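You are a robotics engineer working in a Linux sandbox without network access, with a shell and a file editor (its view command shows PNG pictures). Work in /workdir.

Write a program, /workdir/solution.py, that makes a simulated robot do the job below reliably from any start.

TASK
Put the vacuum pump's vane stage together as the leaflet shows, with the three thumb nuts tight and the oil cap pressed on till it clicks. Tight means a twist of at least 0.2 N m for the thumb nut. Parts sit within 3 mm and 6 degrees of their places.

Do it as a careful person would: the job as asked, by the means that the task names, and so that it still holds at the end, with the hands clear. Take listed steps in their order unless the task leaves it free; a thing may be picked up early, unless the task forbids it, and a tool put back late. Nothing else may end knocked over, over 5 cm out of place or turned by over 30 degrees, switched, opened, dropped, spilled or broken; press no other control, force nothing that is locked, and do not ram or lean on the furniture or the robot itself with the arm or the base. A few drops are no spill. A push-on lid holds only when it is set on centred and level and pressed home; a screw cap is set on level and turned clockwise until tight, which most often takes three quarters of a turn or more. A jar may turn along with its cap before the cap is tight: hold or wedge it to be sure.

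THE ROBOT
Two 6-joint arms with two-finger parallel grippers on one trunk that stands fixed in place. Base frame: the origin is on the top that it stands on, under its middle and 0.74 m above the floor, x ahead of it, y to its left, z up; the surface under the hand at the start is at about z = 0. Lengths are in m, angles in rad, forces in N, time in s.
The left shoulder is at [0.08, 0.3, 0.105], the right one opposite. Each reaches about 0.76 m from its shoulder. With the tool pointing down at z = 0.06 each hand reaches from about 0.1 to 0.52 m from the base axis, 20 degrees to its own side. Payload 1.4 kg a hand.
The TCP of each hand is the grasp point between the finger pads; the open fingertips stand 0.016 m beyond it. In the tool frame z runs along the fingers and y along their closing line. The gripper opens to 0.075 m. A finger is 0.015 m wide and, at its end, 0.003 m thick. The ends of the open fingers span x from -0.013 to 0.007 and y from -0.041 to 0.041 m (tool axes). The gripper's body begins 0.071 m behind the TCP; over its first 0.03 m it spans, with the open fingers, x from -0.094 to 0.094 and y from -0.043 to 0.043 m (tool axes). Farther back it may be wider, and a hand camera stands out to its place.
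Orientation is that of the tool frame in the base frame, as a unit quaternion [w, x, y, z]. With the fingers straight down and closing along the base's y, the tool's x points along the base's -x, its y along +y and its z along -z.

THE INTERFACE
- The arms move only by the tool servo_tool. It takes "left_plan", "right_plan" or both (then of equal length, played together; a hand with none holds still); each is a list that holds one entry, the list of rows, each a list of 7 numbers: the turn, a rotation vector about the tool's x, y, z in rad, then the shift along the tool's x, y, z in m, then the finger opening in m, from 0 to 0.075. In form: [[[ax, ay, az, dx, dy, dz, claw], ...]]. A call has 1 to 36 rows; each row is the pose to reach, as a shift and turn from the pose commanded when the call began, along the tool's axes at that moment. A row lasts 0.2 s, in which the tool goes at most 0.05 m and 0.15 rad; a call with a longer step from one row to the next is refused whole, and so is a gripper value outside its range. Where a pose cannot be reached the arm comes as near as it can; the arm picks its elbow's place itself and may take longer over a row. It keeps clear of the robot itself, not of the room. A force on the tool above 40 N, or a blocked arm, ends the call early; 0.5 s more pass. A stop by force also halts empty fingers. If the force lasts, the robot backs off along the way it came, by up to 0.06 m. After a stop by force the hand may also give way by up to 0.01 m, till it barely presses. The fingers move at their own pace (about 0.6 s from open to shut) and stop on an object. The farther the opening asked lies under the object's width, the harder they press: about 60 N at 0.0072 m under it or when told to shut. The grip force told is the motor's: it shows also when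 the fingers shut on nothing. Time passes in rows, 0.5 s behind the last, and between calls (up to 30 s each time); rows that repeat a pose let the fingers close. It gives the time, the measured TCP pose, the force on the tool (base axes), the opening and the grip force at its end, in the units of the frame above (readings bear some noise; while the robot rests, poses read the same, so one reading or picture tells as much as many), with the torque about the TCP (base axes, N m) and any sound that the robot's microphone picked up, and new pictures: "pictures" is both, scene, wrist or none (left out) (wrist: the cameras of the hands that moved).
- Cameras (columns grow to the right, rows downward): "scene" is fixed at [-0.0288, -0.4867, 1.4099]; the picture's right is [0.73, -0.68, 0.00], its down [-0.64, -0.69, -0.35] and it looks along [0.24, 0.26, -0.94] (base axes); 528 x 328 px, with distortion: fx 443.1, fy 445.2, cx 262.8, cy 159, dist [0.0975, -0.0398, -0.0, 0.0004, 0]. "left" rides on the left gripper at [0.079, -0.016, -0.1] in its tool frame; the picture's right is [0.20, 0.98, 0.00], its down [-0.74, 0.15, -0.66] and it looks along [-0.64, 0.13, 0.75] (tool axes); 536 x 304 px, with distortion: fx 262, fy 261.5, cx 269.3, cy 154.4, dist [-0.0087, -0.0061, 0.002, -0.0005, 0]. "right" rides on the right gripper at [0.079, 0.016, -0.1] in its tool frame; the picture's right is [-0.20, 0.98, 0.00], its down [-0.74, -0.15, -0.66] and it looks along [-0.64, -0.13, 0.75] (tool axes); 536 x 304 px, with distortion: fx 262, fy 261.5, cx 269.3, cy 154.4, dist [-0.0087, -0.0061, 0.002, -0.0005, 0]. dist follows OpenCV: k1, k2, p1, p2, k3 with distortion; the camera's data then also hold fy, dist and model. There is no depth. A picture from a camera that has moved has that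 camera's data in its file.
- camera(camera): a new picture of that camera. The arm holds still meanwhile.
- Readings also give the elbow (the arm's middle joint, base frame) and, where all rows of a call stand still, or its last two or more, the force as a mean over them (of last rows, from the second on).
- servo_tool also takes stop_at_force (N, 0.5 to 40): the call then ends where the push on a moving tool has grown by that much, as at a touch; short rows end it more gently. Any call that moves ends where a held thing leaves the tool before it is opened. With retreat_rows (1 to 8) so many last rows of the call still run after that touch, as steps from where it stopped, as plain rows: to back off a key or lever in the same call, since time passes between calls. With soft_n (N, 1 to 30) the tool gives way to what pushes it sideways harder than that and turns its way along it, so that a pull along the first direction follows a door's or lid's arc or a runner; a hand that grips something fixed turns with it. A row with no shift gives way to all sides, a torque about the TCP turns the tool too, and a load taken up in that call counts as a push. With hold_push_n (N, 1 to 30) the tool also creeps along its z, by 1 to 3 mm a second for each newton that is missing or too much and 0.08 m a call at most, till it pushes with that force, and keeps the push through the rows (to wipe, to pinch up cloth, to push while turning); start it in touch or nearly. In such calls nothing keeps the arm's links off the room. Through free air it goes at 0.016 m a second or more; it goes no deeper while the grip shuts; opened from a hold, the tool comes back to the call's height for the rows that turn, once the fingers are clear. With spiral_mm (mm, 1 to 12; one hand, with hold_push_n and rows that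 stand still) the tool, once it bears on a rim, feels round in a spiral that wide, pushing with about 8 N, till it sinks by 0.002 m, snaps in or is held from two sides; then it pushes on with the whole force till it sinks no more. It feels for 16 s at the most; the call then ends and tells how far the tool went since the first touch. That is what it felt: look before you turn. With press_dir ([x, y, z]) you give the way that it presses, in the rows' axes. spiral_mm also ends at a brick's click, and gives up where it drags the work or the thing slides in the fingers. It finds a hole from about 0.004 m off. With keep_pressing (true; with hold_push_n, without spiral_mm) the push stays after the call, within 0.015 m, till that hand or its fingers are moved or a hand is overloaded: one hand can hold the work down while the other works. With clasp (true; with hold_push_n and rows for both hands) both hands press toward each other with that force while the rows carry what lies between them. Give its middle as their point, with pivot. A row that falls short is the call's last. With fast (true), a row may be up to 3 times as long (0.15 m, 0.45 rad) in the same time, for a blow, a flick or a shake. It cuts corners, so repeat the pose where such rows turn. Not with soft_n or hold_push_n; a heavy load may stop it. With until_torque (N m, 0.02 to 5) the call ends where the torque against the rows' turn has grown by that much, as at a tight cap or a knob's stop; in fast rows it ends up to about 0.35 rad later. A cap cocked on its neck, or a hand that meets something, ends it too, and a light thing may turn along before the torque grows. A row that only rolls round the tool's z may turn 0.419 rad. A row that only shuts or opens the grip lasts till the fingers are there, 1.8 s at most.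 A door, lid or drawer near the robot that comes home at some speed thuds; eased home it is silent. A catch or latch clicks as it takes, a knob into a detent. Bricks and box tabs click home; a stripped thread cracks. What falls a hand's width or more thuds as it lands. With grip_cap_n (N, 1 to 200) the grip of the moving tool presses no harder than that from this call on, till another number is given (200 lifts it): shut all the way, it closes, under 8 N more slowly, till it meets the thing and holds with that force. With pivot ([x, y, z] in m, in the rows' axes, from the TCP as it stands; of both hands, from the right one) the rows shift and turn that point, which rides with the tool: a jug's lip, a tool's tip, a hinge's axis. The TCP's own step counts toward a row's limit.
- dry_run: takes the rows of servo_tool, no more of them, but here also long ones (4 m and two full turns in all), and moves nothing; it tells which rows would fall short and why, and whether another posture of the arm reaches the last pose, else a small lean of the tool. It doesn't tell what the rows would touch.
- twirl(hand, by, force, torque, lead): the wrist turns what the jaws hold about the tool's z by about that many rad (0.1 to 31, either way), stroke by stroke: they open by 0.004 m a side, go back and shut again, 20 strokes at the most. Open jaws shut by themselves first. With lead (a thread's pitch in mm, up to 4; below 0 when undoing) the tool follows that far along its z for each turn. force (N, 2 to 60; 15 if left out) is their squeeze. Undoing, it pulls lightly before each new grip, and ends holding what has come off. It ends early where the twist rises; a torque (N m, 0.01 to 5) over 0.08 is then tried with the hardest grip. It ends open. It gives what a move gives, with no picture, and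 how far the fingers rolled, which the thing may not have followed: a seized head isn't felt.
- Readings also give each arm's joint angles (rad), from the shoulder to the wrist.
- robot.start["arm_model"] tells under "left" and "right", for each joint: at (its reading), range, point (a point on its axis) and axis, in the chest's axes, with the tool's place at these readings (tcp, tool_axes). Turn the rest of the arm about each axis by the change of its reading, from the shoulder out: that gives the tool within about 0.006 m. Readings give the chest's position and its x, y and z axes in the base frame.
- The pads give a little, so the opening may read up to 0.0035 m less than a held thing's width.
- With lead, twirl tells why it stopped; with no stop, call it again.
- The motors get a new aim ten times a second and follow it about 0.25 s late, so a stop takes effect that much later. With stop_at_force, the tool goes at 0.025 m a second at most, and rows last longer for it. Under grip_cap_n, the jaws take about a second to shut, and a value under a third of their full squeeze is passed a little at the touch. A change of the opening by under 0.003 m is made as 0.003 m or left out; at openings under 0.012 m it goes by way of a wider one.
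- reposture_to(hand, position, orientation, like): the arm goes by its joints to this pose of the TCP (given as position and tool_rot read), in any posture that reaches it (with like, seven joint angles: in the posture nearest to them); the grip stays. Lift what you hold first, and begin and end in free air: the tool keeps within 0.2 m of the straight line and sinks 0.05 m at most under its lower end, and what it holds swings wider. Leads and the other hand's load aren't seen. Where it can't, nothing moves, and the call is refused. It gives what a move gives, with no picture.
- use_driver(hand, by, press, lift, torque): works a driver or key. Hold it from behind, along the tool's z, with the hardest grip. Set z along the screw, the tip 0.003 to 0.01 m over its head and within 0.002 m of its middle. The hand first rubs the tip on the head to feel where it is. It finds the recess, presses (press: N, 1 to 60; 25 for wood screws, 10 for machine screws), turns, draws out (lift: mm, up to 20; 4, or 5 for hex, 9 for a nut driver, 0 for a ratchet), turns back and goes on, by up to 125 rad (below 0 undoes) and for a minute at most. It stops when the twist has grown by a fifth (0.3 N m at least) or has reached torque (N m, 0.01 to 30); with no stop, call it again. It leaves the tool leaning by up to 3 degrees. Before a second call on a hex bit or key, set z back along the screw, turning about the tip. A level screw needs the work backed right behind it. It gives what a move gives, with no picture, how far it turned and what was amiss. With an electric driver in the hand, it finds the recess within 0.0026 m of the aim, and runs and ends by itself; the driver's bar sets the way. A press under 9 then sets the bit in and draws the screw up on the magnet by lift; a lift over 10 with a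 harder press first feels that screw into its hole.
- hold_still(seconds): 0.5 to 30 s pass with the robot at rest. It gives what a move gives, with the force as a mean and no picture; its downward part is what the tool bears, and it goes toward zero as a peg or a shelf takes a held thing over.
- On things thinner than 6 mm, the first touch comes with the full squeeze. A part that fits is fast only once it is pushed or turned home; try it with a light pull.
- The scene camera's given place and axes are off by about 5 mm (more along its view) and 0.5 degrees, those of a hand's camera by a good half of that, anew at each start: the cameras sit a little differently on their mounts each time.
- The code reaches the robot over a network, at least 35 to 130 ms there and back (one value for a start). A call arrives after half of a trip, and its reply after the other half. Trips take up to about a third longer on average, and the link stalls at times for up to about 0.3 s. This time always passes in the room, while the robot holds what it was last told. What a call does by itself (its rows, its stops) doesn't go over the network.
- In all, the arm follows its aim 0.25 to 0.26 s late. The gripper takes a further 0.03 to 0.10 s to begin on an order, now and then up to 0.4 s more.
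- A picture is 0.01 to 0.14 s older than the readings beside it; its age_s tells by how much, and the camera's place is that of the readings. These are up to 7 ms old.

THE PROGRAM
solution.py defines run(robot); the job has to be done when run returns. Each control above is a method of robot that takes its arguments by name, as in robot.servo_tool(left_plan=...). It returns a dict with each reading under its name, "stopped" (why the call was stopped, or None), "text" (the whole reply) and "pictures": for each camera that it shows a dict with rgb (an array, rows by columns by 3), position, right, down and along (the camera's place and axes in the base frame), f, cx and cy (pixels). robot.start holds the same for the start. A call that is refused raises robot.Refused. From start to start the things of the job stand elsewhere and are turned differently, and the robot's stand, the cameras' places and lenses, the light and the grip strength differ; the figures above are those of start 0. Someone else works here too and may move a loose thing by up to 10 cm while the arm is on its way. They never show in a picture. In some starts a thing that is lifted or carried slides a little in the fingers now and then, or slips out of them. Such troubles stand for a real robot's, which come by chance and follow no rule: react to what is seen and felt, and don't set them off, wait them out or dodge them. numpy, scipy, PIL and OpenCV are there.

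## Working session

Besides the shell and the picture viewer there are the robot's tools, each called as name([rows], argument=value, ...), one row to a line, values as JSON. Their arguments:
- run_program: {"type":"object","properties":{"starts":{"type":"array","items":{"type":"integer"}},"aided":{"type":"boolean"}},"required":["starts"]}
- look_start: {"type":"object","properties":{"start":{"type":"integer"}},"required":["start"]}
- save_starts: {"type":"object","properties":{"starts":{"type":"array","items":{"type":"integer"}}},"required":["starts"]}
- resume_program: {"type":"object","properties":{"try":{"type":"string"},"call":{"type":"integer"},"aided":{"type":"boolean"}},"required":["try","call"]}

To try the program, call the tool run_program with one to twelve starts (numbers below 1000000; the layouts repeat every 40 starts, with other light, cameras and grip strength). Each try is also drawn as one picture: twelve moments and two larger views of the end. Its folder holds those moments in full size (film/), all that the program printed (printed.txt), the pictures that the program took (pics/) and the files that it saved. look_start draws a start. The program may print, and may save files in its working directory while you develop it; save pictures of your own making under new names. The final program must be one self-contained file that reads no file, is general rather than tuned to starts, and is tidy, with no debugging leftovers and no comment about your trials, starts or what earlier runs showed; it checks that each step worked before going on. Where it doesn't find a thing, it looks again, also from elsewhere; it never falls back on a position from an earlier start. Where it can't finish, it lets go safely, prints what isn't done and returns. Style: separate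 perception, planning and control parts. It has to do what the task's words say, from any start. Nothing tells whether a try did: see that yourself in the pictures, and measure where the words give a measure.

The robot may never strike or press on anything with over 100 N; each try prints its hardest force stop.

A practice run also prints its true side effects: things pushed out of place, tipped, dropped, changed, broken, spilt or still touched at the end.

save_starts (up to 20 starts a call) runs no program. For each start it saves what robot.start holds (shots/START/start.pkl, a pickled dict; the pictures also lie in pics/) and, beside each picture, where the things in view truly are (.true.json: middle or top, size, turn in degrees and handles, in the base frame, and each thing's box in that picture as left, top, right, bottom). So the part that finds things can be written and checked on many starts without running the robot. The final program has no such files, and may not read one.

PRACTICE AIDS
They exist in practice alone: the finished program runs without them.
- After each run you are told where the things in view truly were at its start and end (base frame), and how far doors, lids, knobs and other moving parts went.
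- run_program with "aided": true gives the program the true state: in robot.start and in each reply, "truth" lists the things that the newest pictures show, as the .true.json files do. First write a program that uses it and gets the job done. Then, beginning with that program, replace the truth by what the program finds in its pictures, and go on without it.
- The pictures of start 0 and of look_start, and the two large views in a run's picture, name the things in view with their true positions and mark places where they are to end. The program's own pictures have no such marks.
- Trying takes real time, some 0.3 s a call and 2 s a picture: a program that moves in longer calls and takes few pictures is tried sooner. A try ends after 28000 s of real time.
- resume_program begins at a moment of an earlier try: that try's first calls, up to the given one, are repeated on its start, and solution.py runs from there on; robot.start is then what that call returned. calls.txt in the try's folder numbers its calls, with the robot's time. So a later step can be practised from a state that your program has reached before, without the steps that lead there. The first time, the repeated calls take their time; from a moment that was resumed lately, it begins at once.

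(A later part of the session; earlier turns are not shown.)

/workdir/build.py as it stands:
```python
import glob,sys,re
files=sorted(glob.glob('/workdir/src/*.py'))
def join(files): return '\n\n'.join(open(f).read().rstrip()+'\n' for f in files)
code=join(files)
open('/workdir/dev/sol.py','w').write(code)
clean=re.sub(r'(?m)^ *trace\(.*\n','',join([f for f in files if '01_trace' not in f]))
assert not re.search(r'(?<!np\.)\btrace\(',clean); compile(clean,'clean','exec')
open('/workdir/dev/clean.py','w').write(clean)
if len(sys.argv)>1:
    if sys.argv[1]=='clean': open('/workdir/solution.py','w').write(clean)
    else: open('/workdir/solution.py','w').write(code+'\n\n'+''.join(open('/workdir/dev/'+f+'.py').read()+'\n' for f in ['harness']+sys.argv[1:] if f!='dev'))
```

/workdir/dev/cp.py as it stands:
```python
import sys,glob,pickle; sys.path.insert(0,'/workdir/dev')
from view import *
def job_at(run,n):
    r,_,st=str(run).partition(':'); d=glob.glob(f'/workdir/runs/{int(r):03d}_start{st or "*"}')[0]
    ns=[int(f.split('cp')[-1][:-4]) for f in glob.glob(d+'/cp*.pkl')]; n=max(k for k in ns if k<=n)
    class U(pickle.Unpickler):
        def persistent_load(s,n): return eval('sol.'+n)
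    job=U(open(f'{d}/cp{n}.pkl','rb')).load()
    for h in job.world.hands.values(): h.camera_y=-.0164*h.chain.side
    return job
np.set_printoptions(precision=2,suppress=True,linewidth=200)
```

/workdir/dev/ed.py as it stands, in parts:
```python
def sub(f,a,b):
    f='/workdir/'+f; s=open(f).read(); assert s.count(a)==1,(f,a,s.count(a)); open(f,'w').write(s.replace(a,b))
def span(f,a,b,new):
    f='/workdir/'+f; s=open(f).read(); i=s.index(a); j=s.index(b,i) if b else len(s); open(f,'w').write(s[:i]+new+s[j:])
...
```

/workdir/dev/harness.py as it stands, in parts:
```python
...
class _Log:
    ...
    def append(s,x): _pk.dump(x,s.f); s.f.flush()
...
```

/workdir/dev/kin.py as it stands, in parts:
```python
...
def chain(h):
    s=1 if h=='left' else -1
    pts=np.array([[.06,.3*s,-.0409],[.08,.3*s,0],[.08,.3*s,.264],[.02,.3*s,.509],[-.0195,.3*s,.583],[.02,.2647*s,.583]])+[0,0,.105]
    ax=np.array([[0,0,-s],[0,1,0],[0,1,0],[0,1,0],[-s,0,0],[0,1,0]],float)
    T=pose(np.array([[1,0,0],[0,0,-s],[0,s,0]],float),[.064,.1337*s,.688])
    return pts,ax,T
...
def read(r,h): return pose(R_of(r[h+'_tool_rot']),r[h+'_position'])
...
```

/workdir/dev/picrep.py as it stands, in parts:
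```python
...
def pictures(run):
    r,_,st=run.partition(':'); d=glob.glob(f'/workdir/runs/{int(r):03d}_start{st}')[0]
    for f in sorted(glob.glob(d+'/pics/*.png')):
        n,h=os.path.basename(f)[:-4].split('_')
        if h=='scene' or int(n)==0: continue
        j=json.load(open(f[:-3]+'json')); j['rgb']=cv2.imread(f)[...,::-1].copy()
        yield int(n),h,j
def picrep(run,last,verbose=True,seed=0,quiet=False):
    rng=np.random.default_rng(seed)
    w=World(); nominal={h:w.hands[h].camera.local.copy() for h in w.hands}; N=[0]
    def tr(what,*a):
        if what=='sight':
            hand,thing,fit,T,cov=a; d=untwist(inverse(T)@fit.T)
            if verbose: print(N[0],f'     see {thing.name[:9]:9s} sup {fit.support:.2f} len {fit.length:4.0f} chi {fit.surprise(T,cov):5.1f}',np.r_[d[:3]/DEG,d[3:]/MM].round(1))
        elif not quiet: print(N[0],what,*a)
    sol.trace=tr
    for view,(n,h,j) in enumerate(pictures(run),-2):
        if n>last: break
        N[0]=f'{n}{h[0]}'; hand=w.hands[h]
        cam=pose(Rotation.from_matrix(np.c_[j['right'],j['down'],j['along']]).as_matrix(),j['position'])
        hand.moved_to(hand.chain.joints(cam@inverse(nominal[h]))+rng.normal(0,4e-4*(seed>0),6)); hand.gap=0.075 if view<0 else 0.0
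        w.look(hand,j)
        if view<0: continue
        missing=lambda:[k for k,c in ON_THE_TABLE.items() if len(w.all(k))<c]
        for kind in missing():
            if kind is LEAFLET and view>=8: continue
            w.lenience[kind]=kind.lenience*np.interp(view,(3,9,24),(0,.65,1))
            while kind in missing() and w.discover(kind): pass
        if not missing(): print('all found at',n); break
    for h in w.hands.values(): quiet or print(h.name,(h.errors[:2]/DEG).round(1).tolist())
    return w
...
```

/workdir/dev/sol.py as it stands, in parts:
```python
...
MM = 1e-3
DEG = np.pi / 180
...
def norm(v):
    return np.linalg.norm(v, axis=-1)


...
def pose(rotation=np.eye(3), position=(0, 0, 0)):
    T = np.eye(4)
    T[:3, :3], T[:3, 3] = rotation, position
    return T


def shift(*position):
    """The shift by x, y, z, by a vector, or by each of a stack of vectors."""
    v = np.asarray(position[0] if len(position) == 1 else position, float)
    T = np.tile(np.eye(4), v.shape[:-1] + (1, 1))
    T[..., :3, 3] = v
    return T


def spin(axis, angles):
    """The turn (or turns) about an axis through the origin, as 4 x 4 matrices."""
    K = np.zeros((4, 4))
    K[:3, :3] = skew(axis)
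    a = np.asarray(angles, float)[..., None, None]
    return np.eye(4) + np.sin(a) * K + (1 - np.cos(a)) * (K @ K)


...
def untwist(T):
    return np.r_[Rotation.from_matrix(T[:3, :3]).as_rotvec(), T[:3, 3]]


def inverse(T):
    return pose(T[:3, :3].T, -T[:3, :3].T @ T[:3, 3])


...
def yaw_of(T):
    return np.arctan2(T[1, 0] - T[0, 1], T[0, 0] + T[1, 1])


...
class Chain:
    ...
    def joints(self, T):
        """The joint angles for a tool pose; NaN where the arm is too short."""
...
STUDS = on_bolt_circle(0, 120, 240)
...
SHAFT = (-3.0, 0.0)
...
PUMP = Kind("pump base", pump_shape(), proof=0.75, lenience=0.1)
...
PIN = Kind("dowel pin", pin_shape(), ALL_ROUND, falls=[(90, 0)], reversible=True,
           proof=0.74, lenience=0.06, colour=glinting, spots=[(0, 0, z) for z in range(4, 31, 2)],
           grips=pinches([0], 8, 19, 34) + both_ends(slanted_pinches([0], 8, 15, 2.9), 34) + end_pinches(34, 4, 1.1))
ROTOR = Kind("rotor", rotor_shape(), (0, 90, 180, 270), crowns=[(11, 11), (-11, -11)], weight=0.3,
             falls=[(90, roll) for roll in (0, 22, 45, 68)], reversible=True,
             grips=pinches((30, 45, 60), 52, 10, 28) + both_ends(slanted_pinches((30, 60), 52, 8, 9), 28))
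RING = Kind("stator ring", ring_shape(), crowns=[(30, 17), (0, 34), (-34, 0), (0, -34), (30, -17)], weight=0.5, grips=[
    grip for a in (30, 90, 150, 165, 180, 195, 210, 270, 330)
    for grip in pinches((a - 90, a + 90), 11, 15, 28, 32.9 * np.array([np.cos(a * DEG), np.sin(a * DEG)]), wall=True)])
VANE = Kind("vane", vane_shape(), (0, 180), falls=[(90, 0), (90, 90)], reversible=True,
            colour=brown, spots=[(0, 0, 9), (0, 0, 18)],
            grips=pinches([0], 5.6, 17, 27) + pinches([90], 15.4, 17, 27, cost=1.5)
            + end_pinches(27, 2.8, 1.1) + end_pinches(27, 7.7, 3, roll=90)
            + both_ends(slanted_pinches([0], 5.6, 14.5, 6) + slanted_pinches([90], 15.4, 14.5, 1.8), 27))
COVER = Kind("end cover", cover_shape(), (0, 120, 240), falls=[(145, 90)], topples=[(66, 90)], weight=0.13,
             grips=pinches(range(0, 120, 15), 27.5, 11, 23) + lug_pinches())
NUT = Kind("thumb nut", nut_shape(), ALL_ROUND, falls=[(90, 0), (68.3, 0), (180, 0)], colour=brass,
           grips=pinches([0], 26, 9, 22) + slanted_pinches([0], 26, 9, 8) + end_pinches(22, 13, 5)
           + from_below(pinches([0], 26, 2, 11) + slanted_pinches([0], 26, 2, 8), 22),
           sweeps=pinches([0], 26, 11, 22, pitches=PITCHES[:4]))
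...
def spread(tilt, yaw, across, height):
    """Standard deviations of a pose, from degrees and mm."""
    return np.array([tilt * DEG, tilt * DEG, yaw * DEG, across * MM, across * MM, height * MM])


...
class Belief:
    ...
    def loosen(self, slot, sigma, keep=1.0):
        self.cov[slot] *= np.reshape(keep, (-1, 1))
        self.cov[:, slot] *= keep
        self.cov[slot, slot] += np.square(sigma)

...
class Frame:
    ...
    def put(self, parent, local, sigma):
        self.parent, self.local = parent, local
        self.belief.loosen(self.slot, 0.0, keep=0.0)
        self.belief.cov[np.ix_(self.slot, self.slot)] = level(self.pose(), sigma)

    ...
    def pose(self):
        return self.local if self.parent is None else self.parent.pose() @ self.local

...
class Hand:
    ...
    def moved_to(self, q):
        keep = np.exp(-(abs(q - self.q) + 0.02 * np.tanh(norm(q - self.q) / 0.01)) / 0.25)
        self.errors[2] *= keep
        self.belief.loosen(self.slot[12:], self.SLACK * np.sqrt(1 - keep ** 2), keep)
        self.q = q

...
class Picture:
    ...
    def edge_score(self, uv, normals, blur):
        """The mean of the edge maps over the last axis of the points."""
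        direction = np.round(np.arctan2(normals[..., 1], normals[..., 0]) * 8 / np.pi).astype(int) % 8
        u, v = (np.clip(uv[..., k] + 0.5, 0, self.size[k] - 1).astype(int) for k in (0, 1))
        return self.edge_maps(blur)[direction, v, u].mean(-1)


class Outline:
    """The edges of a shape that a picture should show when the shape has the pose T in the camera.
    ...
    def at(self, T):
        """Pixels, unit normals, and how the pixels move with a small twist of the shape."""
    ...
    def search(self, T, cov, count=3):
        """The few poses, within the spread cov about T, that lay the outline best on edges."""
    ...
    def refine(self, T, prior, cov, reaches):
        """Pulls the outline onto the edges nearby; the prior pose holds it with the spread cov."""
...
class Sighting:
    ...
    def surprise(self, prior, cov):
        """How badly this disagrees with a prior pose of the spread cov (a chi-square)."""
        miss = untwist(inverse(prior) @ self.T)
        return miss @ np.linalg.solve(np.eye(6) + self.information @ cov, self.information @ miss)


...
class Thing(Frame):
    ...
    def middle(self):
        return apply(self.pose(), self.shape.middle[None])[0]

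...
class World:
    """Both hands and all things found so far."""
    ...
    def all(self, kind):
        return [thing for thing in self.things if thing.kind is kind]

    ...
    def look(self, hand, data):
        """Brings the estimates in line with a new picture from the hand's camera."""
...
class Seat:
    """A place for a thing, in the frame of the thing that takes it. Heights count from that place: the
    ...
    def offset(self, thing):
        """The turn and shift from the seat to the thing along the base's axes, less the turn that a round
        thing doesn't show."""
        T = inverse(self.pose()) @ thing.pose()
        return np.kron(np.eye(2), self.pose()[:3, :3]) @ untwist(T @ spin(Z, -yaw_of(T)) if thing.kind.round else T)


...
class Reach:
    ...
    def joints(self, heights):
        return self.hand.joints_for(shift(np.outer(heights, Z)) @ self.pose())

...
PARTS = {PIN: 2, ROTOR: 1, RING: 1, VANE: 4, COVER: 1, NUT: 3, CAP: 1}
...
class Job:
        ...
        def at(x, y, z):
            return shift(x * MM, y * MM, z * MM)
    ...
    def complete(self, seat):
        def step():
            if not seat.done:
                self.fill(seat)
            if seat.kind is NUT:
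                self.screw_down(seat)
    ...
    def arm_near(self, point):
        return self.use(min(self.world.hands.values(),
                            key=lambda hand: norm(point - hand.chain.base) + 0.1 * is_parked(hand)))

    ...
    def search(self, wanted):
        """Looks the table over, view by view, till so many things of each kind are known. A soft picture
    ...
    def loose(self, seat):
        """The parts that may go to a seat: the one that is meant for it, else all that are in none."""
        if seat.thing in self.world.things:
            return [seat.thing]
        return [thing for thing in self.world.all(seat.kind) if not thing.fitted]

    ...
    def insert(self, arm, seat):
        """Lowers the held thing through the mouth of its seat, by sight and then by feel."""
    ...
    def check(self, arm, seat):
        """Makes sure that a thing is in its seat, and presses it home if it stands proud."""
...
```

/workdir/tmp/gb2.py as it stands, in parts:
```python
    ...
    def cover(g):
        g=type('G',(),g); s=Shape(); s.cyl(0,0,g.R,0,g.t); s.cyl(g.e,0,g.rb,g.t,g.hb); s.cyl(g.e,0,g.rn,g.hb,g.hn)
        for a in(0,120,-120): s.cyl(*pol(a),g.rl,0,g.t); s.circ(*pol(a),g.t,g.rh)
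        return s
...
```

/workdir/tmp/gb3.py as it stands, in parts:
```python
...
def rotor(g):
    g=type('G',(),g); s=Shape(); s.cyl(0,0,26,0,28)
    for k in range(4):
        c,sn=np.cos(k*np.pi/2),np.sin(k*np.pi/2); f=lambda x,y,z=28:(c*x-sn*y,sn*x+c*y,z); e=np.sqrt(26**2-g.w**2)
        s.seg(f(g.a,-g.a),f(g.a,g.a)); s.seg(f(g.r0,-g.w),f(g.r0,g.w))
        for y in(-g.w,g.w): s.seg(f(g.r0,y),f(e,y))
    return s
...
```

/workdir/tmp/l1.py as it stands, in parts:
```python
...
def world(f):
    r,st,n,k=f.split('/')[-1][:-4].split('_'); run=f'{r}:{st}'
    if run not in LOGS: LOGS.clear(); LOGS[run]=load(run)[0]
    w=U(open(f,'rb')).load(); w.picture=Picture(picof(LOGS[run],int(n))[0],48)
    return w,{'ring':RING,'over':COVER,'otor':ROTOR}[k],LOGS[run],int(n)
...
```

View /workdir/tmp/a.png

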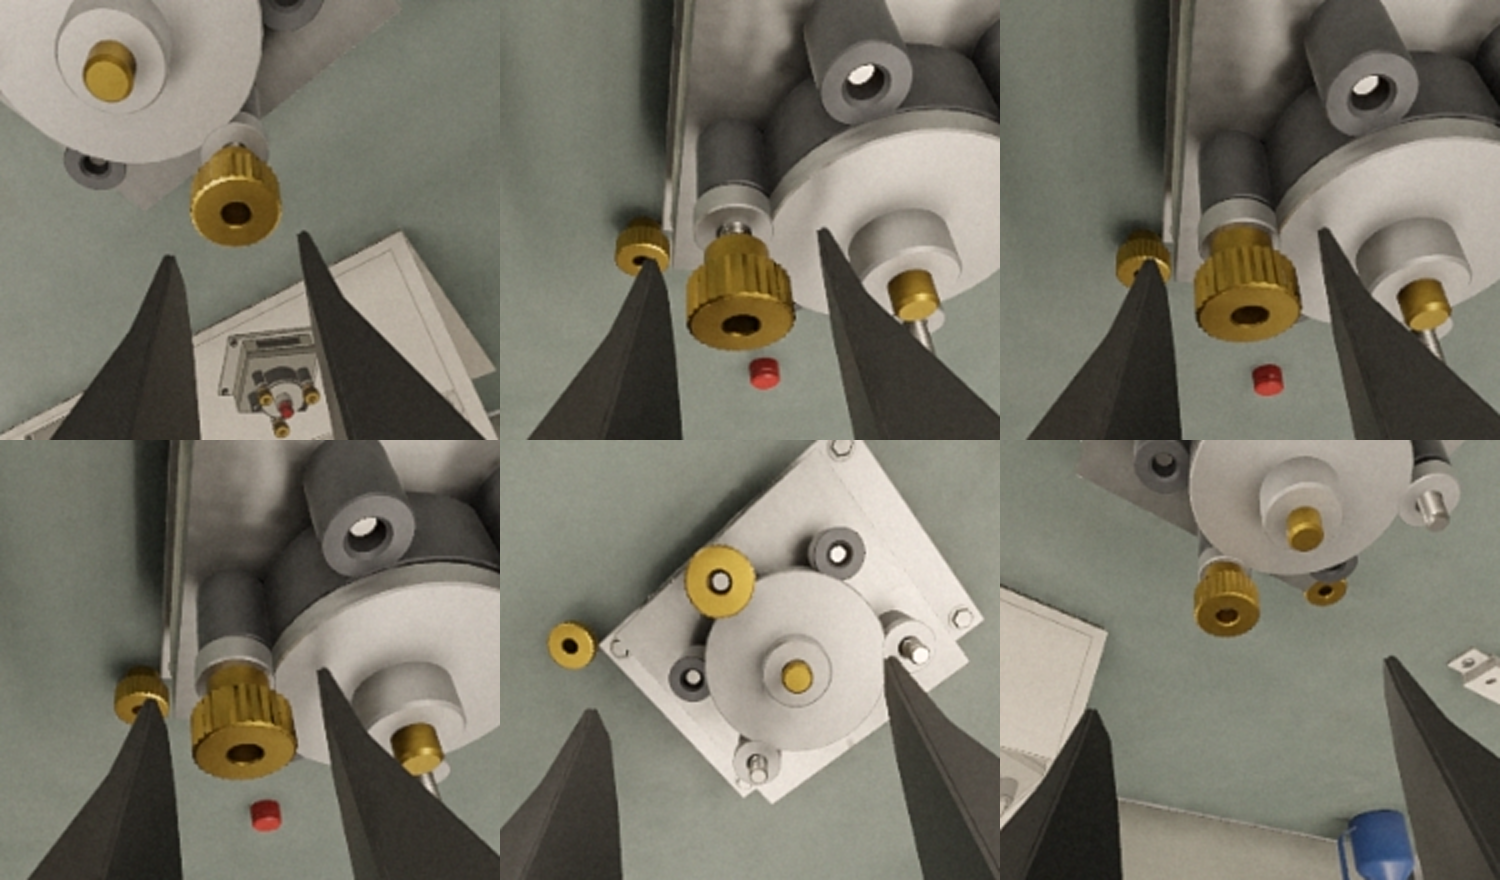

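```bash
cd /workdir/dev && cat > nutrep4.py <<'E'
from picrep import *
import copy,time
from multiprocessing import Pool
run='55:439'; at=lambda x,y,z: shift(x*MM,y*MM,z*MM)
nominal={h:World().hands[h].camera.local.copy() for h in ('left','right')}
P=list(p for p in pictures(run) if 25<p[0]<=409)
sol.trace=lambda *a:None
def feed(w,n,h,j,rng,noise):
    hand=w.hands[h]; cam=pose(Rotation.from_matrix(np.c_[j['right'],j['down'],j['along']]).as_matrix(),j['position'])
    hand.moved_to(hand.chain.joints(cam@inverse(nominal[h]))+rng.normal(0,noise,6)); hand.gap=0.026 if n<206 else 0.032 if n==206 else 0.042 if n<405 else 0.075; hand.finger_looks=8
    w.look(hand,j)
w=picrep(run,25,verbose=False,quiet=True); sol.trace=lambda *a:None
pump,=w.all(PUMP)
for t in list(w.things):
    if t.kind in (PIN,VANE): w.things.remove(t)
ring,=w.all(RING); cover,=w.all(COVER); rotor,=w.all(ROTOR)
for t in (ring,rotor): w.things.remove(t)
rng=np.random.default_rng(0)
for n,h,j in P:
    if n>=206: break
    if n==96: rotor.put(pump,at(*SHAFT,0),spread(1,1,.6,1)); w.things.append(rotor)
    if n==116: ring.put(pump,np.eye(4),spread(1,1,.6,3)); w.things.append(ring)
    if n==183: w.things.remove(cover)
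    if n==193: cover.put(pump,at(0,0,28),spread(1,1,.6,1)); w.things.append(cover)
    if n==199: nut=min(w.all(NUT),key=lambda t:norm(t.middle()-[0.322,-0.43,0])); w.things.remove(nut)
    feed(w,n,h,j,rng,1e-4)
def go(seed):
    rng=np.random.default_rng(seed); out=[]
    seat=Seat(NUT,pump,at(*STUDS[0],36.5)@spin(Z,rng.integers(24)*15*DEG))
    nut.put(pump,seat.local@shift(0,0,rng.uniform(5,10.5)*MM),spread(1,1,.6,3.5)); w.things.append(nut)
    for n,h,j in P:
        if n<206 or n>311: continue
        if n in (215,221,243,264,285,303,311): w.belief.loosen(nut.slot,spread(0,0,0,0.7))
        feed(w,n,h,j,rng,rng.choice([1e-4,1e-3]))
    o=seat.offset(nut); return seed,round(yaw_of(seat.local)/DEG),nut.seen,np.r_[o[:3]/DEG,o[3:]/MM].round(1)
with Pool(2,maxtasksperchild=1) as p:
    for r in p.imap(go,range(60)): print(*r,flush=True)
E
OMP_NUM_THREADS=1 timeout 570 python nutrep4.py | awk '{print}' | head -70
```

```text
all found at 25
0 -60 True [ 1.5  0.1 -0.   0.3  0.5  2.7]
1 165 True [ 1.8  0.7 -0.   0.2  0.5  3. ]
2 -60 True [ 1.2 -2.5 -0.  -1.3  1.8  8.6]
3 -75 True [ 1.8  0.7 -0.   0.1  0.6  3.1]
4 -105 True [ 1.7 -2.5 -0.  -1.4  1.6  9. ]
5 -120 True [ 1.5  0.1 -0.   0.3  0.4  3. ]
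6 150 True [ 1.5  0.2 -0.   0.3  0.5  3. ]
7 -30 True [ 1.8  0.7 -0.   0.2  0.5  3. ]
8 -105 True [ 1.5  0.1 -0.   0.3  0.5  3. ]
9 150 True [ 1.5  0.2 -0.   0.2  0.5  3. ]
10 -90 True [ 1.9  0.7 -0.   0.1  0.6  3. ]
11 45 True [ 1.4 -0.  -0.   0.3  0.4  3.1]
12 -150 True [ 1.4  0.1 -0.   0.3  0.4  3.1]
13 -45 True [ 1.6  0.1 -0.   0.3  0.6  2.8]
14 45 True [ 1.4 -0.1 -0.   0.2  0.4  3.1]
15 -30 True [ 2.1 -1.8 -0.  -4.2 -2.   4.9]
16 180 True [ 1.6  0.1 -0.   0.3  0.5  2.8]
17 -105 True [ 1.6  0.1 -0.   0.3  0.5  2.9]
18 -45 True [ 1.5  0.1 -0.   0.2  0.5  3. ]
19 -150 True [ 2.   0.8 -0.   0.2  0.7  2.8]
20 -45 True [ 1.6  0.1 -0.   0.3  0.5  2.8]
21 105 True [ 1.6  0.2 -0.   0.3  0.5  3. ]
22 -90 True [ 1.9  0.7 -0.   0.1  0.6  3. ]
23 0 True [ 1.6 -1.7 -0.  -4.   0.5  4.1]
24 135 True [ 1.6  0.1 -0.   0.3  0.5  2.8]
25 180 True [ 1.5  0.1 -0.   0.3  0.5  3.1]
26 -60 True [ 1.9  0.6 -0.   0.   1.1  2.7]
27 0 True [ 1.4 -0.  -0.   0.4  0.4  3.1]
28 -135 True [ 1.4  0.1 -0.   0.3  0.4  3.1]
29 -30 True [ 1.4  0.  -0.   0.3  0.4  3. ]
30 30 True [ 1.5  0.2 -0.   0.3  0.5  3. ]
31 -165 True [ 1.5  0.1 -0.   0.3  0.4  3. ]
32 -45 True [ 1.8  0.7 -0.   0.1  0.6  3. ]
33 -45 True [ 1.8  0.7 -0.   0.1  0.6  3. ]
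34 15 True [ 1.5  0.1 -0.   0.3  0.4  3.1]
35 30 True [ 1.5  0.1 -0.   0.3  0.5  3. ]
36 135 True [ 1.4  0.1 -0.   0.3  0.4  3. ]
37 45 True [ 1.5  0.  -0.   0.3  0.4  3. ]
38 75 True [ 1.9  0.8 -0.   0.1  0.6  2.7]
39 -15 True [ 1.6 -2.4 -0.  -1.3  2.3  8.7]
40 -165 True [ 1.5  0.1 -0.   0.3  0.5  3. ]
41 -135 True [ 1.5  0.1 -0.   0.3  0.4  3. ]
42 30 True [ 1.1 -2.4 -0.  -4.8  0.9  4.9]
43 180 True [ 1.5  0.1 -0.   0.3  0.4  2.7]
44 -120 True [ 1.8  0.7 -0.   0.1  0.5  3. ]
45 -30 True [ 1.4  0.  -0.   0.3  0.4  3. ]
46 180 True [ 1.6  0.2 -0.   0.3  0.6  2.9]
47 30 True [ 1.5  0.1 -0.   0.3  0.4  3. ]
48 45 True [ 1.8  0.7 -0.   0.1  0.5  3. ]
49 15 True [ 1.8  0.8 -0.   0.1  0.5  3. ]
50 -90 True [ 1.4  0.  -0.   0.3  0.4  3. ]
51 135 True [ 1.4  0.1 -0.   0.3  0.4  3. ]
52 -15 True [ 1.8  0.7 -0.   0.2  0.5  3. ]
53 -90 True [ 1.4  0.  -0.   0.3  0.4  3. ]
54 105 True [ 1.6  0.1 -0.   0.3  0.5  3.1]
55 -15 True [ 1.6  0.1 -0.   0.3  0.5  2.7]
56 120 True [ 1.6  0.1 -0.   0.3  0.6  2.7]
57 15 True [ 1.6  0.1 -0.   0.3  0.5  2.8]
58 180 True [ 1.5  0.1 -0.   0.3  0.4  3. ]
59 -90 True [ 1.4  0.  -0.   0.3  0.4  3. ]
```

```bash
cd /workdir && cp -r src src_bak12 && grep -n "def fill" -A 24 src/70_job.py; grep -n "spread(1, 1, 0.6" src/*.py; grep -n "class Seat" -A 22 src/50_planning.py; sed -n 1,30p dev/ed.py; grep -n "def screw_down" -A 28 src/70_job.py
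```

```text
66:    def fill(self, seat):
67-        """Brings a part home in its seat, by way of free places on the table if one grip won't do. A part
68-        that an earlier attempt has left in the seat is checked once more before it is taken out."""
69-        if seat.thing in self.world.things and seat.thing.fitted:
70-            with contextlib.suppress(Trouble):
71-                seat.thing.seen = None
72-                return self.check(self.arm_near(seat.thing.middle()), seat)
73-        for _ in range(4):
74-            self.search(PARTS)
75-            if seat.kind is CAP and self.world.lost_near is not None:
76-                self.tell_ends(*self.world.all(CAP))
77-            if self.planner.grips(self.loose(seat), seat):
78-                break
79-            self.rearrange(self.planner.random.choice(self.loose(seat)), seat)
80-        arm = self.pick(seat)
81-        self.present(arm, seat)
82-        seat.thing = arm.hand.held
83-        with contextlib.suppress(Slip):  # so near to the seat, it may well have fallen in
84-            self.insert(arm, seat)
85-        self.release(arm, seat)
86-        self.check(arm, seat)
87-
88-    def rearrange(self, thing, seat):
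89-        """Puts a thing where, or so that, it is easier to take to its seat."""
90-        self.confirm(self.arm_near(thing.middle()), thing)
src/70_job.py:409:                           spread(1, 1, 0.6, 1 + seat.release / MM / 3))
src/70_job.py:450:        thing.put(seat.parent, seat.local, spread(1, 1, 0.6, 0.5))
src/70_job.py:464:            thing.put(seat.parent, seat.local @ shift(0, 0, max(height, 0.0)), spread(1, 1, 0.6, 1))
15:class Seat:
16-    """A place for a thing, in the frame of the thing that takes it. Heights count from that place: the
17-    thing meets the first rim at mouth, and the fingers let go at release. push is in N."""
18-
19-    def __init__(self, kind, parent, local, mouth=0.0, release=0.0, push=0.0):
20-        self.kind, self.parent, self.local, self.push = kind, parent, local, push
21-        self.mouth, self.release, self.entry = mouth * MM, release * MM, (mouth + 16) * MM
22-        self.thing, self.done = None, False
23-
24-    def pose(self, height=0.0):
25-        return shift(0, 0, height) @ (np.eye(4) if self.parent is None else self.parent.pose()) @ self.local
26-
27-    def offset(self, thing):
28-        """The turn and shift from the seat to the thing along the base's axes, less the turn that a round
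29-        thing doesn't show."""
30-        T = inverse(self.pose()) @ thing.pose()
31-        return np.kron(np.eye(2), self.pose()[:3, :3]) @ untwist(T @ spin(Z, -yaw_of(T)) if thing.kind.round else T)
32-
33-
34-def ease(q):
35-    """Like joint_margin, but it also keeps the arm from folding onto itself or stretching straight."""
36-    return np.minimum(joint_margin(q), np.nan_to_num((q - EASY_LOW).min(-1), nan=-1.0))
37-
def sub(f,a,b):
    f='/workdir/'+f; s=open(f).read(); assert s.count(a)==1,(f,a,s.count(a)); open(f,'w').write(s.replace(a,b))
def span(f,a,b,new):
    f='/workdir/'+f; s=open(f).read(); i=s.index(a); j=s.index(b,i) if b else len(s); open(f,'w').write(s[:i]+new+s[j:])
G,S,K,P,W,L,C,J=['src/'+n+'.py' for n in ('10_geometry','20_shapes','25_kinds','30_perception','35_world','50_planning','60_control','70_job')]
470:    def screw_down(self, seat):
471-        """Turns a nut clockwise, stroke by stroke, till it is down and withstands twice the least twist,
472-        or till the fingers have slid round it for more than a turn under one and a half times that."""
473-        nut, slid = seat.thing, 0.0
474-        hand, grips = self.planner.stroke(nut, seat)
475-        arm, sweep, free_turn = self.use(hand), len(grips) * NUT_STEP, 0.0 if seat.done else THREAD
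476-        self.get_bearings(arm, seat.parent, hand.joints_for(seat.pose() @ grips[0]))
477-        self.travel(arm, hand.joints_for(seat.pose(APPROACH) @ grips[0]), NUT_OPENING, look=True)
478-        for turned in np.arange(0, free_turn + 6 * np.pi, sweep):
479-            self.close_in(arm, lambda: seat.pose() @ grips[0], 2.5 * MM)
480-            arm.shut_on(NUT.widths[0])
481-            path = np.r_[[hand.q], hand.joints_for(seat.pose() @ grips[1:])]
482-            withstood = arm.wring(path, 2.1 * TIGHT, briskly=turned < free_turn)
483-            slid += sweep * (withstood > 1.5 * TIGHT)
484-            arm.rest(NUT_OPENING, rows=3)
485-            self.world.belief.loosen(nut.slot, spread(0, 0, 0, 0.7))
486-            way_back = path[norm(path - hand.q).argmin():0:-1]
487-            arm.follow(np.r_[[hand.q], way_back, [hand.joints_for(seat.pose() @ grips[0])]], look=True)
488-            trace("offset", seat, nut, f"stroke {withstood:.2f}")
489-            if seat.offset(nut)[5] < HOME and (withstood >= 2.1 * TIGHT or slid > 3 * np.pi):
490-                arm.rise(APPROACH)
491-                return
492-        raise Trouble("it does not come tight")
493-
494-
495-def run(robot):
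496-    """Does the job. If not even its first part goes in, the table may have been misread, and it begins afresh."""
497-    for seed in range(2):
498-        job = Job(robot, seed)
```

```bash
cd /workdir && python - <<'E'
import sys; sys.path.insert(0,'dev')
from ed import *
sub(L,'''    def offset(self, thing):
        """The turn and shift from the seat''','''    def expect(self, height, doubt_mm):
        """Puts the estimate of its thing in line with it, at about a height."""
        self.thing.put(self.parent, self.local @ shift(0, 0, height), spread(1, 1, 0.6, doubt_mm))

    def offset(self, thing):
        """The turn and shift from the seat''')
span(J,'    def fill(self, seat):','        for _ in range(4):\n            self.search(PARTS)','''    def is_filled(self, seat):
        """Whether a part that an earlier attempt has left in the seat, or that has turned up there, is home
        after all."""
        self.search(PARTS)
        for thing in self.loose(seat):
            if thing.fitted or norm(seat.offset(thing)[3:]) < 0.012:
                seat.thing, thing.fitted, thing.seen = thing, True, None
                try:
                    self.check(self.arm_near(thing.middle()), seat)
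                    return True
                except Trouble:
                    if thing not in self.world.things:
                        raise
        return False

    def fill(self, seat):
        """Brings a part home in its seat, by way of free places on the table if one grip won't do."""
''')
sub(J,'''            if not seat.done:
                self.fill(seat)''','''            if not seat.done and not self.is_filled(seat):
                self.fill(seat)''')
sub(J,'thing.put(seat.parent, seat.local, spread(1, 1, 0.6, 0.5))','seat.expect(0.0, 0.5)')
sub(J,'thing.put(seat.parent, seat.local @ shift(0, 0, max(height, 0.0)), spread(1, 1, 0.6, 1))','seat.expect(max(height, 0.0), 1)')
sub(J,'self.world.belief.loosen(nut.slot, spread(0, 0, 0, 0.7))','seat.expect(np.clip(seat.offset(nut)[5], 0, seat.release), 2)')
E
python build.py full; cd dev; python - <<'E'
s=open('nutrep4.py').read()
s=s.replace("w.belief.loosen(nut.slot,spread(0,0,0,0.7))","seat.thing=nut; seat.expect(np.clip(seat.offset(nut)[5],0,0.0075),2)")
s=s.replace("if n<206 or n>311: continue","if n<206 or n>404: continue").replace("(215,221,243,264,285,303,311)","(215,221,243,264,285,303,311,328,335,342,348,355,361,368,377,382,388,394,399,404)")
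s=s.replace("feed(w,n,h,j,rng,rng.choice([1e-4,1e-3]))","feed(w,n,h,j,rng,rng.choice([1e-4,1e-3]))\n        if n in (209,215,221,243,264,285,303,311,328,335,342,348,355,361,368,377,382,388,394,399,404): out.append(f'{seat.offset(nut)[5]/MM:4.1f}'+('' if nut.seen else '?'))")
s=s.replace("return seed,round(yaw_of(seat.local)/DEG),nut.seen,","return seed,' '.join(out),").replace("range(60)","[2,4,15,23,39,42,0,1,3,5,60,61,62,63,64,65,66,67,68,69]")
open('nutrep5.py','w').write(s)
E
OMP_NUM_THREADS=1 timeout 570 python nutrep5.py
```

```text
all found at 25
2  7.5  6.9  5.7  5.4  4.8  3.9  3.0  2.8  2.1  1.6  0.9  0.5 -0.2 -0.7 -0.9 -0.7 -0.8 -0.6 -0.8 -0.8 -0.8 [ 1.4  0.8 -0.   0.2  0.3 -0.8]
4  7.6? 12.4 12.0 11.4 11.0 10.4  9.9  9.1  2.7  2.0  1.3  0.8 -0.1 -0.5 -0.6 -0.5 -0.6 -0.6 -0.5 -0.5 -0.6 [ 1.3  0.9 -0.   0.3  0.3 -0.6]
15  7.6  6.7  6.1  5.4  4.1  3.8  4.5  4.5  5.9?  5.9?  5.9?  5.9?  5.9?  5.9?  5.9?  5.9?  5.9?  5.9?  5.9?  5.9?  5.9? [ 0.   0.   0.   0.  -0.   5.9]
23  7.5  6.8  5.6  5.4  4.8  4.0  3.2  2.9  2.2  1.7  1.1  0.5 -0.1 -0.4 -0.7 -0.6 -0.6 -0.6 -0.6 -0.5 -0.7 [ 1.3  0.9 -0.   0.2  0.4 -0.7]
39  7.6? 12.3 11.7 11.6 11.0 10.6  9.7  9.1  2.6  1.9  1.2  0.7 -0.1 -0.5 -0.6 -0.5 -0.6 -0.6 -0.6 -0.6 -0.6 [ 1.4  0.8 -0.   0.3  0.5 -0.6]
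42  7.3  6.5  7.3  7.0  6.6  6.2  5.6  4.6  5.7?  3.8  3.0  2.1  1.8  1.8?  1.5  0.6  0.6  0.8  0.8  0.7  0.8 [ 0.1 -2.2 -0.  -4.6  2.1  0.8]
0  7.5  6.7  5.9  5.1  4.5  3.9  3.1  2.7  2.0  1.5  0.9  0.3 -0.2 -0.7 -0.8 -0.7 -1.0 -0.7 -0.7 -0.7 -0.8 [ 1.4  0.9 -0.   0.4  0.2 -0.8]
1  7.6  6.8  5.8  5.3  4.8  4.0  3.3  2.8  2.1  1.6  1.1  0.4 -0.1 -0.7 -1.0 -0.6 -0.9 -0.7 -0.7 -0.7 -0.8 [ 1.3  0.9 -0.   0.2  0.3 -0.8]
3  7.6  6.8  5.9  5.3  4.8 10.0  9.3  9.0  2.4  1.7  1.1  0.6 -0.1 -0.7 -0.8 -0.6 -0.8 -0.6 -0.6 -0.7 -0.7 [ 1.3  0.9 -0.   0.3  0.4 -0.7]
5  7.5  6.7  6.0  5.4  4.8  4.0  3.3  2.9  2.1  1.6  1.1  0.4 -0.1 -0.5 -0.9 -0.7 -0.7 -0.6 -0.7 -0.7 -0.7 [ 1.3  0.7 -0.   0.3  0.3 -0.7]
60  7.5  6.8  5.7  5.1  4.6  3.8  3.0  2.8  2.1  1.6  1.0  0.4 -0.2 -0.6 -0.9 -0.7 -0.8 -0.7 -0.7 -0.7 -0.7 [ 1.3  0.9 -0.   0.3  0.3 -0.7]
61  7.5  6.8  6.1  5.3  4.7  4.1  3.2  2.9  2.1  1.6  1.0  0.5 -0.1 -0.7 -1.1 -0.7 -1.0 -0.7 -0.7 -0.7 -0.8 [ 1.3  0.9 -0.   0.2  0.3 -0.8]
62  7.5  6.7  5.6  5.1  4.6  3.8  3.2  2.8  2.1  1.6  0.9  0.5 -0.2 -0.7 -0.8 -0.7 -0.8 -0.7 -0.7 -0.7 -0.8 [ 1.3  0.9 -0.   0.3  0.4 -0.8]
63  7.5  6.6  5.9  5.3  4.7  4.0  3.3  2.9  2.2  1.6  1.0  0.6 -0.1 -0.7 -0.9 -0.7 -0.8 -0.6 -0.7 -0.7 -0.8 [ 1.3  0.8 -0.   0.2  0.3 -0.8]
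64  7.5  6.7  6.0  5.4  4.8  4.0  3.2  2.8  2.1  1.6  1.1  0.4  0.1 -0.7 -0.9 -0.7 -0.8 -0.6 -0.7 -0.7 -0.8 [ 1.3  0.8 -0.   0.2  0.4 -0.8]
65  7.5  6.8  6.0  5.3  4.1  3.9  3.1  2.8  2.1  1.6  0.9  0.3 -0.2 -0.6 -1.0 -0.7 -0.8 -0.7 -0.7 -0.8 -0.8 [ 1.3  0.8 -0.   0.2  0.4 -0.8]
66  7.5  6.5  5.8  5.2  4.6  3.8  3.1  2.7  2.0  1.5  0.9  0.4 -0.3 -0.6 -0.8 -0.7 -0.8 -0.7 -0.6 -0.8 -0.7 [ 1.4  0.9 -0.   0.3  0.3 -0.7]
67  7.5  6.7  6.0  6.9  6.3  6.0  5.5  4.4  4.0  3.3  2.4  1.6  1.3  1.2  1.0  0.7  0.6  2.0  1.5  1.7  1.5 [ 0.5 -2.4 -0.  -4.9  0.5  1.5]
68  7.5  6.5  5.9  5.3  4.8  4.0  3.2  2.8  2.1  1.7  1.0  0.5 -0.1 -0.6 -0.9  4.5  5.6  6.0  6.3  6.1  5.8 [ 0.8 -1.8 -0.  -0.8  1.2  5.8]
69  7.2  6.5  5.7  5.1  3.9  3.7  2.9  2.6  2.0  1.5  0.9  0.3 -0.2 -0.7 -0.8 -0.7 -0.8 -0.7 -0.7 -0.8 -0.8 [ 1.4  0.9 -0.   0.3  0.3 -0.8]
```

```bash
cd /workdir/dev && python - <<'E'
s=open('nutrep5.py').read()
s=s[:s.index('with Pool')]
s=s.replace("        feed(w,n,h,j,rng,rng.choice([1e-4,1e-3]))\n","        CUR[0]=n; feed(w,n,h,j,rng,rng.choice([1e-4,1e-3]))\n")
s+='''
CUR=[0]; orig=sol.fit_shape
def dbg(picture,shape,prior,cov,blockers=()):
    if shape is NUT.shape and CUR[0] in WATCH and prior[2,3]<0.19:
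        o=Outline(picture,shape,prior,blockers); R=nut.local[:3,:3]
        print(CUR[0],'prior h',round(nut.local[2,3]/MM-36.5,1),'sig',(np.sqrt(np.diag(cov))/np.repeat([DEG,MM],3)).round(1))
        def show(tag,T):
            t=o.refine(T,prior,cov,(3,2)); a=untwist(inverse(prior)@T); d=untwist(inverse(prior)@t.T)
            uv,nm,_=o.at(T)
            print('   ',tag,(R@a[3:]/MM).round(1),'score',[round(float(picture.edge_score(uv,nm,b)),2) for b in (1,2)],'->',(R@d[3:]/MM).round(1),'sup',round(t.support,2),'chi',round(t.surprise(prior,cov),1))
        for T in o.search(prior,cov,8): show('cand',T)
        for z in np.arange(-8,8.1,2): show('z',prior@shift(0,0,z*MM))
    return orig(picture,shape,prior,cov,blockers)
sol.fit_shape=dbg
import os
for seed,WATCH in ((68,(377,)),(15,(328,))):
    if os.fork()==0: go(seed); sys.stdout.flush(); os._exit(0)
    os.wait()
'''
open('nutrep6.py','w').write(s)
E
OMP_NUM_THREADS=1 timeout 570 python -u nutrep6.py
```

```text
all found at 25
377 prior h 0.0 sig [1.5 1.4 1.5 0.9 0.9 2.9]
    cand [-1.   0.2  4.7] score [0.66, 0.76] -> [-0.3 -0.2  4.8] sup 0.69 chi 5.4
    z [-0.  0. -8.] score [0.24, 0.45] -> [-0.1 -0.1 -7.4] sup 0.34 chi 6.9
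    z [ 0.  0. -6.] score [0.31, 0.49] -> [-0.2  1.1 -7. ] sup 0.33 chi 6.6
    z [-0.  0. -4.] score [0.26, 0.46] -> [ 0.3 -0.9 -3.6] sup 0.29 chi 3.3
    z [-0. -0. -2.] score [0.3, 0.47] -> [ 0.1  0.1 -1.2] sup 0.29 chi 1.5
    z [0. 0. 0.] score [0.28, 0.48] -> [-0.5  1.3 -1.5] sup 0.29 chi 2.0
    z [-0.  0.  2.] score [0.33, 0.55] -> [-0.4  0.5  2.2] sup 0.29 chi 1.1
    z [0. 0. 4.] score [0.59, 0.73] -> [-0.4 -0.3  4.9] sup 0.76 chi 3.8
    z [0. 0. 6.] score [0.51, 0.68] -> [-0.6 -0.   4.6] sup 0.68 chi 3.7
    z [ 0. -0.  8.] score [0.24, 0.46] -> [-0.8  0.2  7.4] sup 0.3 chi 8.2
328 prior h 5.9 sig [1.4 1.4 1.5 0.9 0.9 2.9]
    cand [ 0.1 -0.4 -4.5] score [0.22, 0.4] -> [-0.  -1.  -3.7] sup 0.28 chi 3.4
    cand [-1.8 -0.6 -4.6] score [0.24, 0.43] -> [-1.3 -0.1 -5.5] sup 0.31 chi 7.2
    cand [-1.7 -0.8 -6.8] score [0.23, 0.42] -> [-1.2 -2.3 -5. ] sup 0.27 chi 12.2
    cand [-1.8 -0.4 -2.3] score [0.22, 0.41] -> [-2.  -0.9 -1.8] sup 0.22 chi 7.5
    z [-0.  0. -8.] score [0.16, 0.35] -> [ 0.4 -1.  -7. ] sup 0.24 chi 7.2
    z [-0.  0. -6.] score [0.21, 0.39] -> [ 0.2 -1.  -4.8] sup 0.26 chi 3.9
    z [ 0.  0. -4.] score [0.21, 0.39] -> [ 0.3 -0.  -3.9] sup 0.28 chi 2.3
    z [ 0.  0. -2.] score [0.19, 0.36] -> [ 0.4 -0.  -2.1] sup 0.22 chi 0.7
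    z [0. 0. 0.] score [0.18, 0.35] -> [ 1.  -0.4  0.5] sup 0.22 chi 1.6
    z [0. 0. 2.] score [0.17, 0.33] -> [-0.4  0.4  1.6] sup 0.22 chi 0.9
    z [0. 0. 4.] score [0.13, 0.29] -> [-0.1  0.8  3.6] sup 0.16 chi 2.4
    z [ 0. -0.  6.] score [0.1, 0.26] -> [0.3 0.2 5.8] sup 0.15 chi 4.6
    z [ 0. -0.  8.] score [0.16, 0.29] -> [0.5 0.2 7.9] sup 0.23 chi 8.1
328 prior h 5.9 sig [1.7 1.7 2.5 1.3 1.3 3. ]
    cand [-2.9 -0.7 -2.2] score [0.27, 0.45] -> [-3.2 -0.4 -2.1] sup 0.25 chi 6.8
    cand [-2.8 -1.2 -5.4] score [0.26, 0.46] -> [-2.9  0.4 -7.2] sup 0.29 chi 11.2
    cand [ 0.1 -0.7 -4.3] score [0.22, 0.4] -> [-0.1 -1.6 -3.3] sup 0.28 chi 3.0
    z [-0.  0. -8.] score [0.16, 0.35] -> [ 0.4 -1.2 -6.8] sup 0.25 chi 6.1
    z [-0.  0. -6.] score [0.21, 0.39] -> [ 0.3 -1.5 -4.5] sup 0.25 chi 3.4
    z [ 0.  0. -4.] score [0.21, 0.39] -> [ 0.3  0.1 -4. ] sup 0.28 chi 2.0
    z [ 0.  0. -2.] score [0.19, 0.36] -> [ 0.4 -0.1 -2. ] sup 0.22 chi 0.6
    z [0. 0. 0.] score [0.18, 0.35] -> [ 1.1 -0.6  0.7] sup 0.22 chi 1.4
    z [0. 0. 2.] score [0.17, 0.33] -> [-0.5  0.6  1.5] sup 0.22 chi 0.8
    z [0. 0. 4.] score [0.13, 0.29] -> [-0.3  1.2  3.2] sup 0.16 chi 2.2
    z [ 0. -0.  6.] score [0.1, 0.26] -> [0.4 0.3 5.7] sup 0.16 chi 4.1
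    z [ 0. -0.  8.] score [0.16, 0.29] -> [0.6 0.1 8. ] sup 0.24 chi 7.4
```

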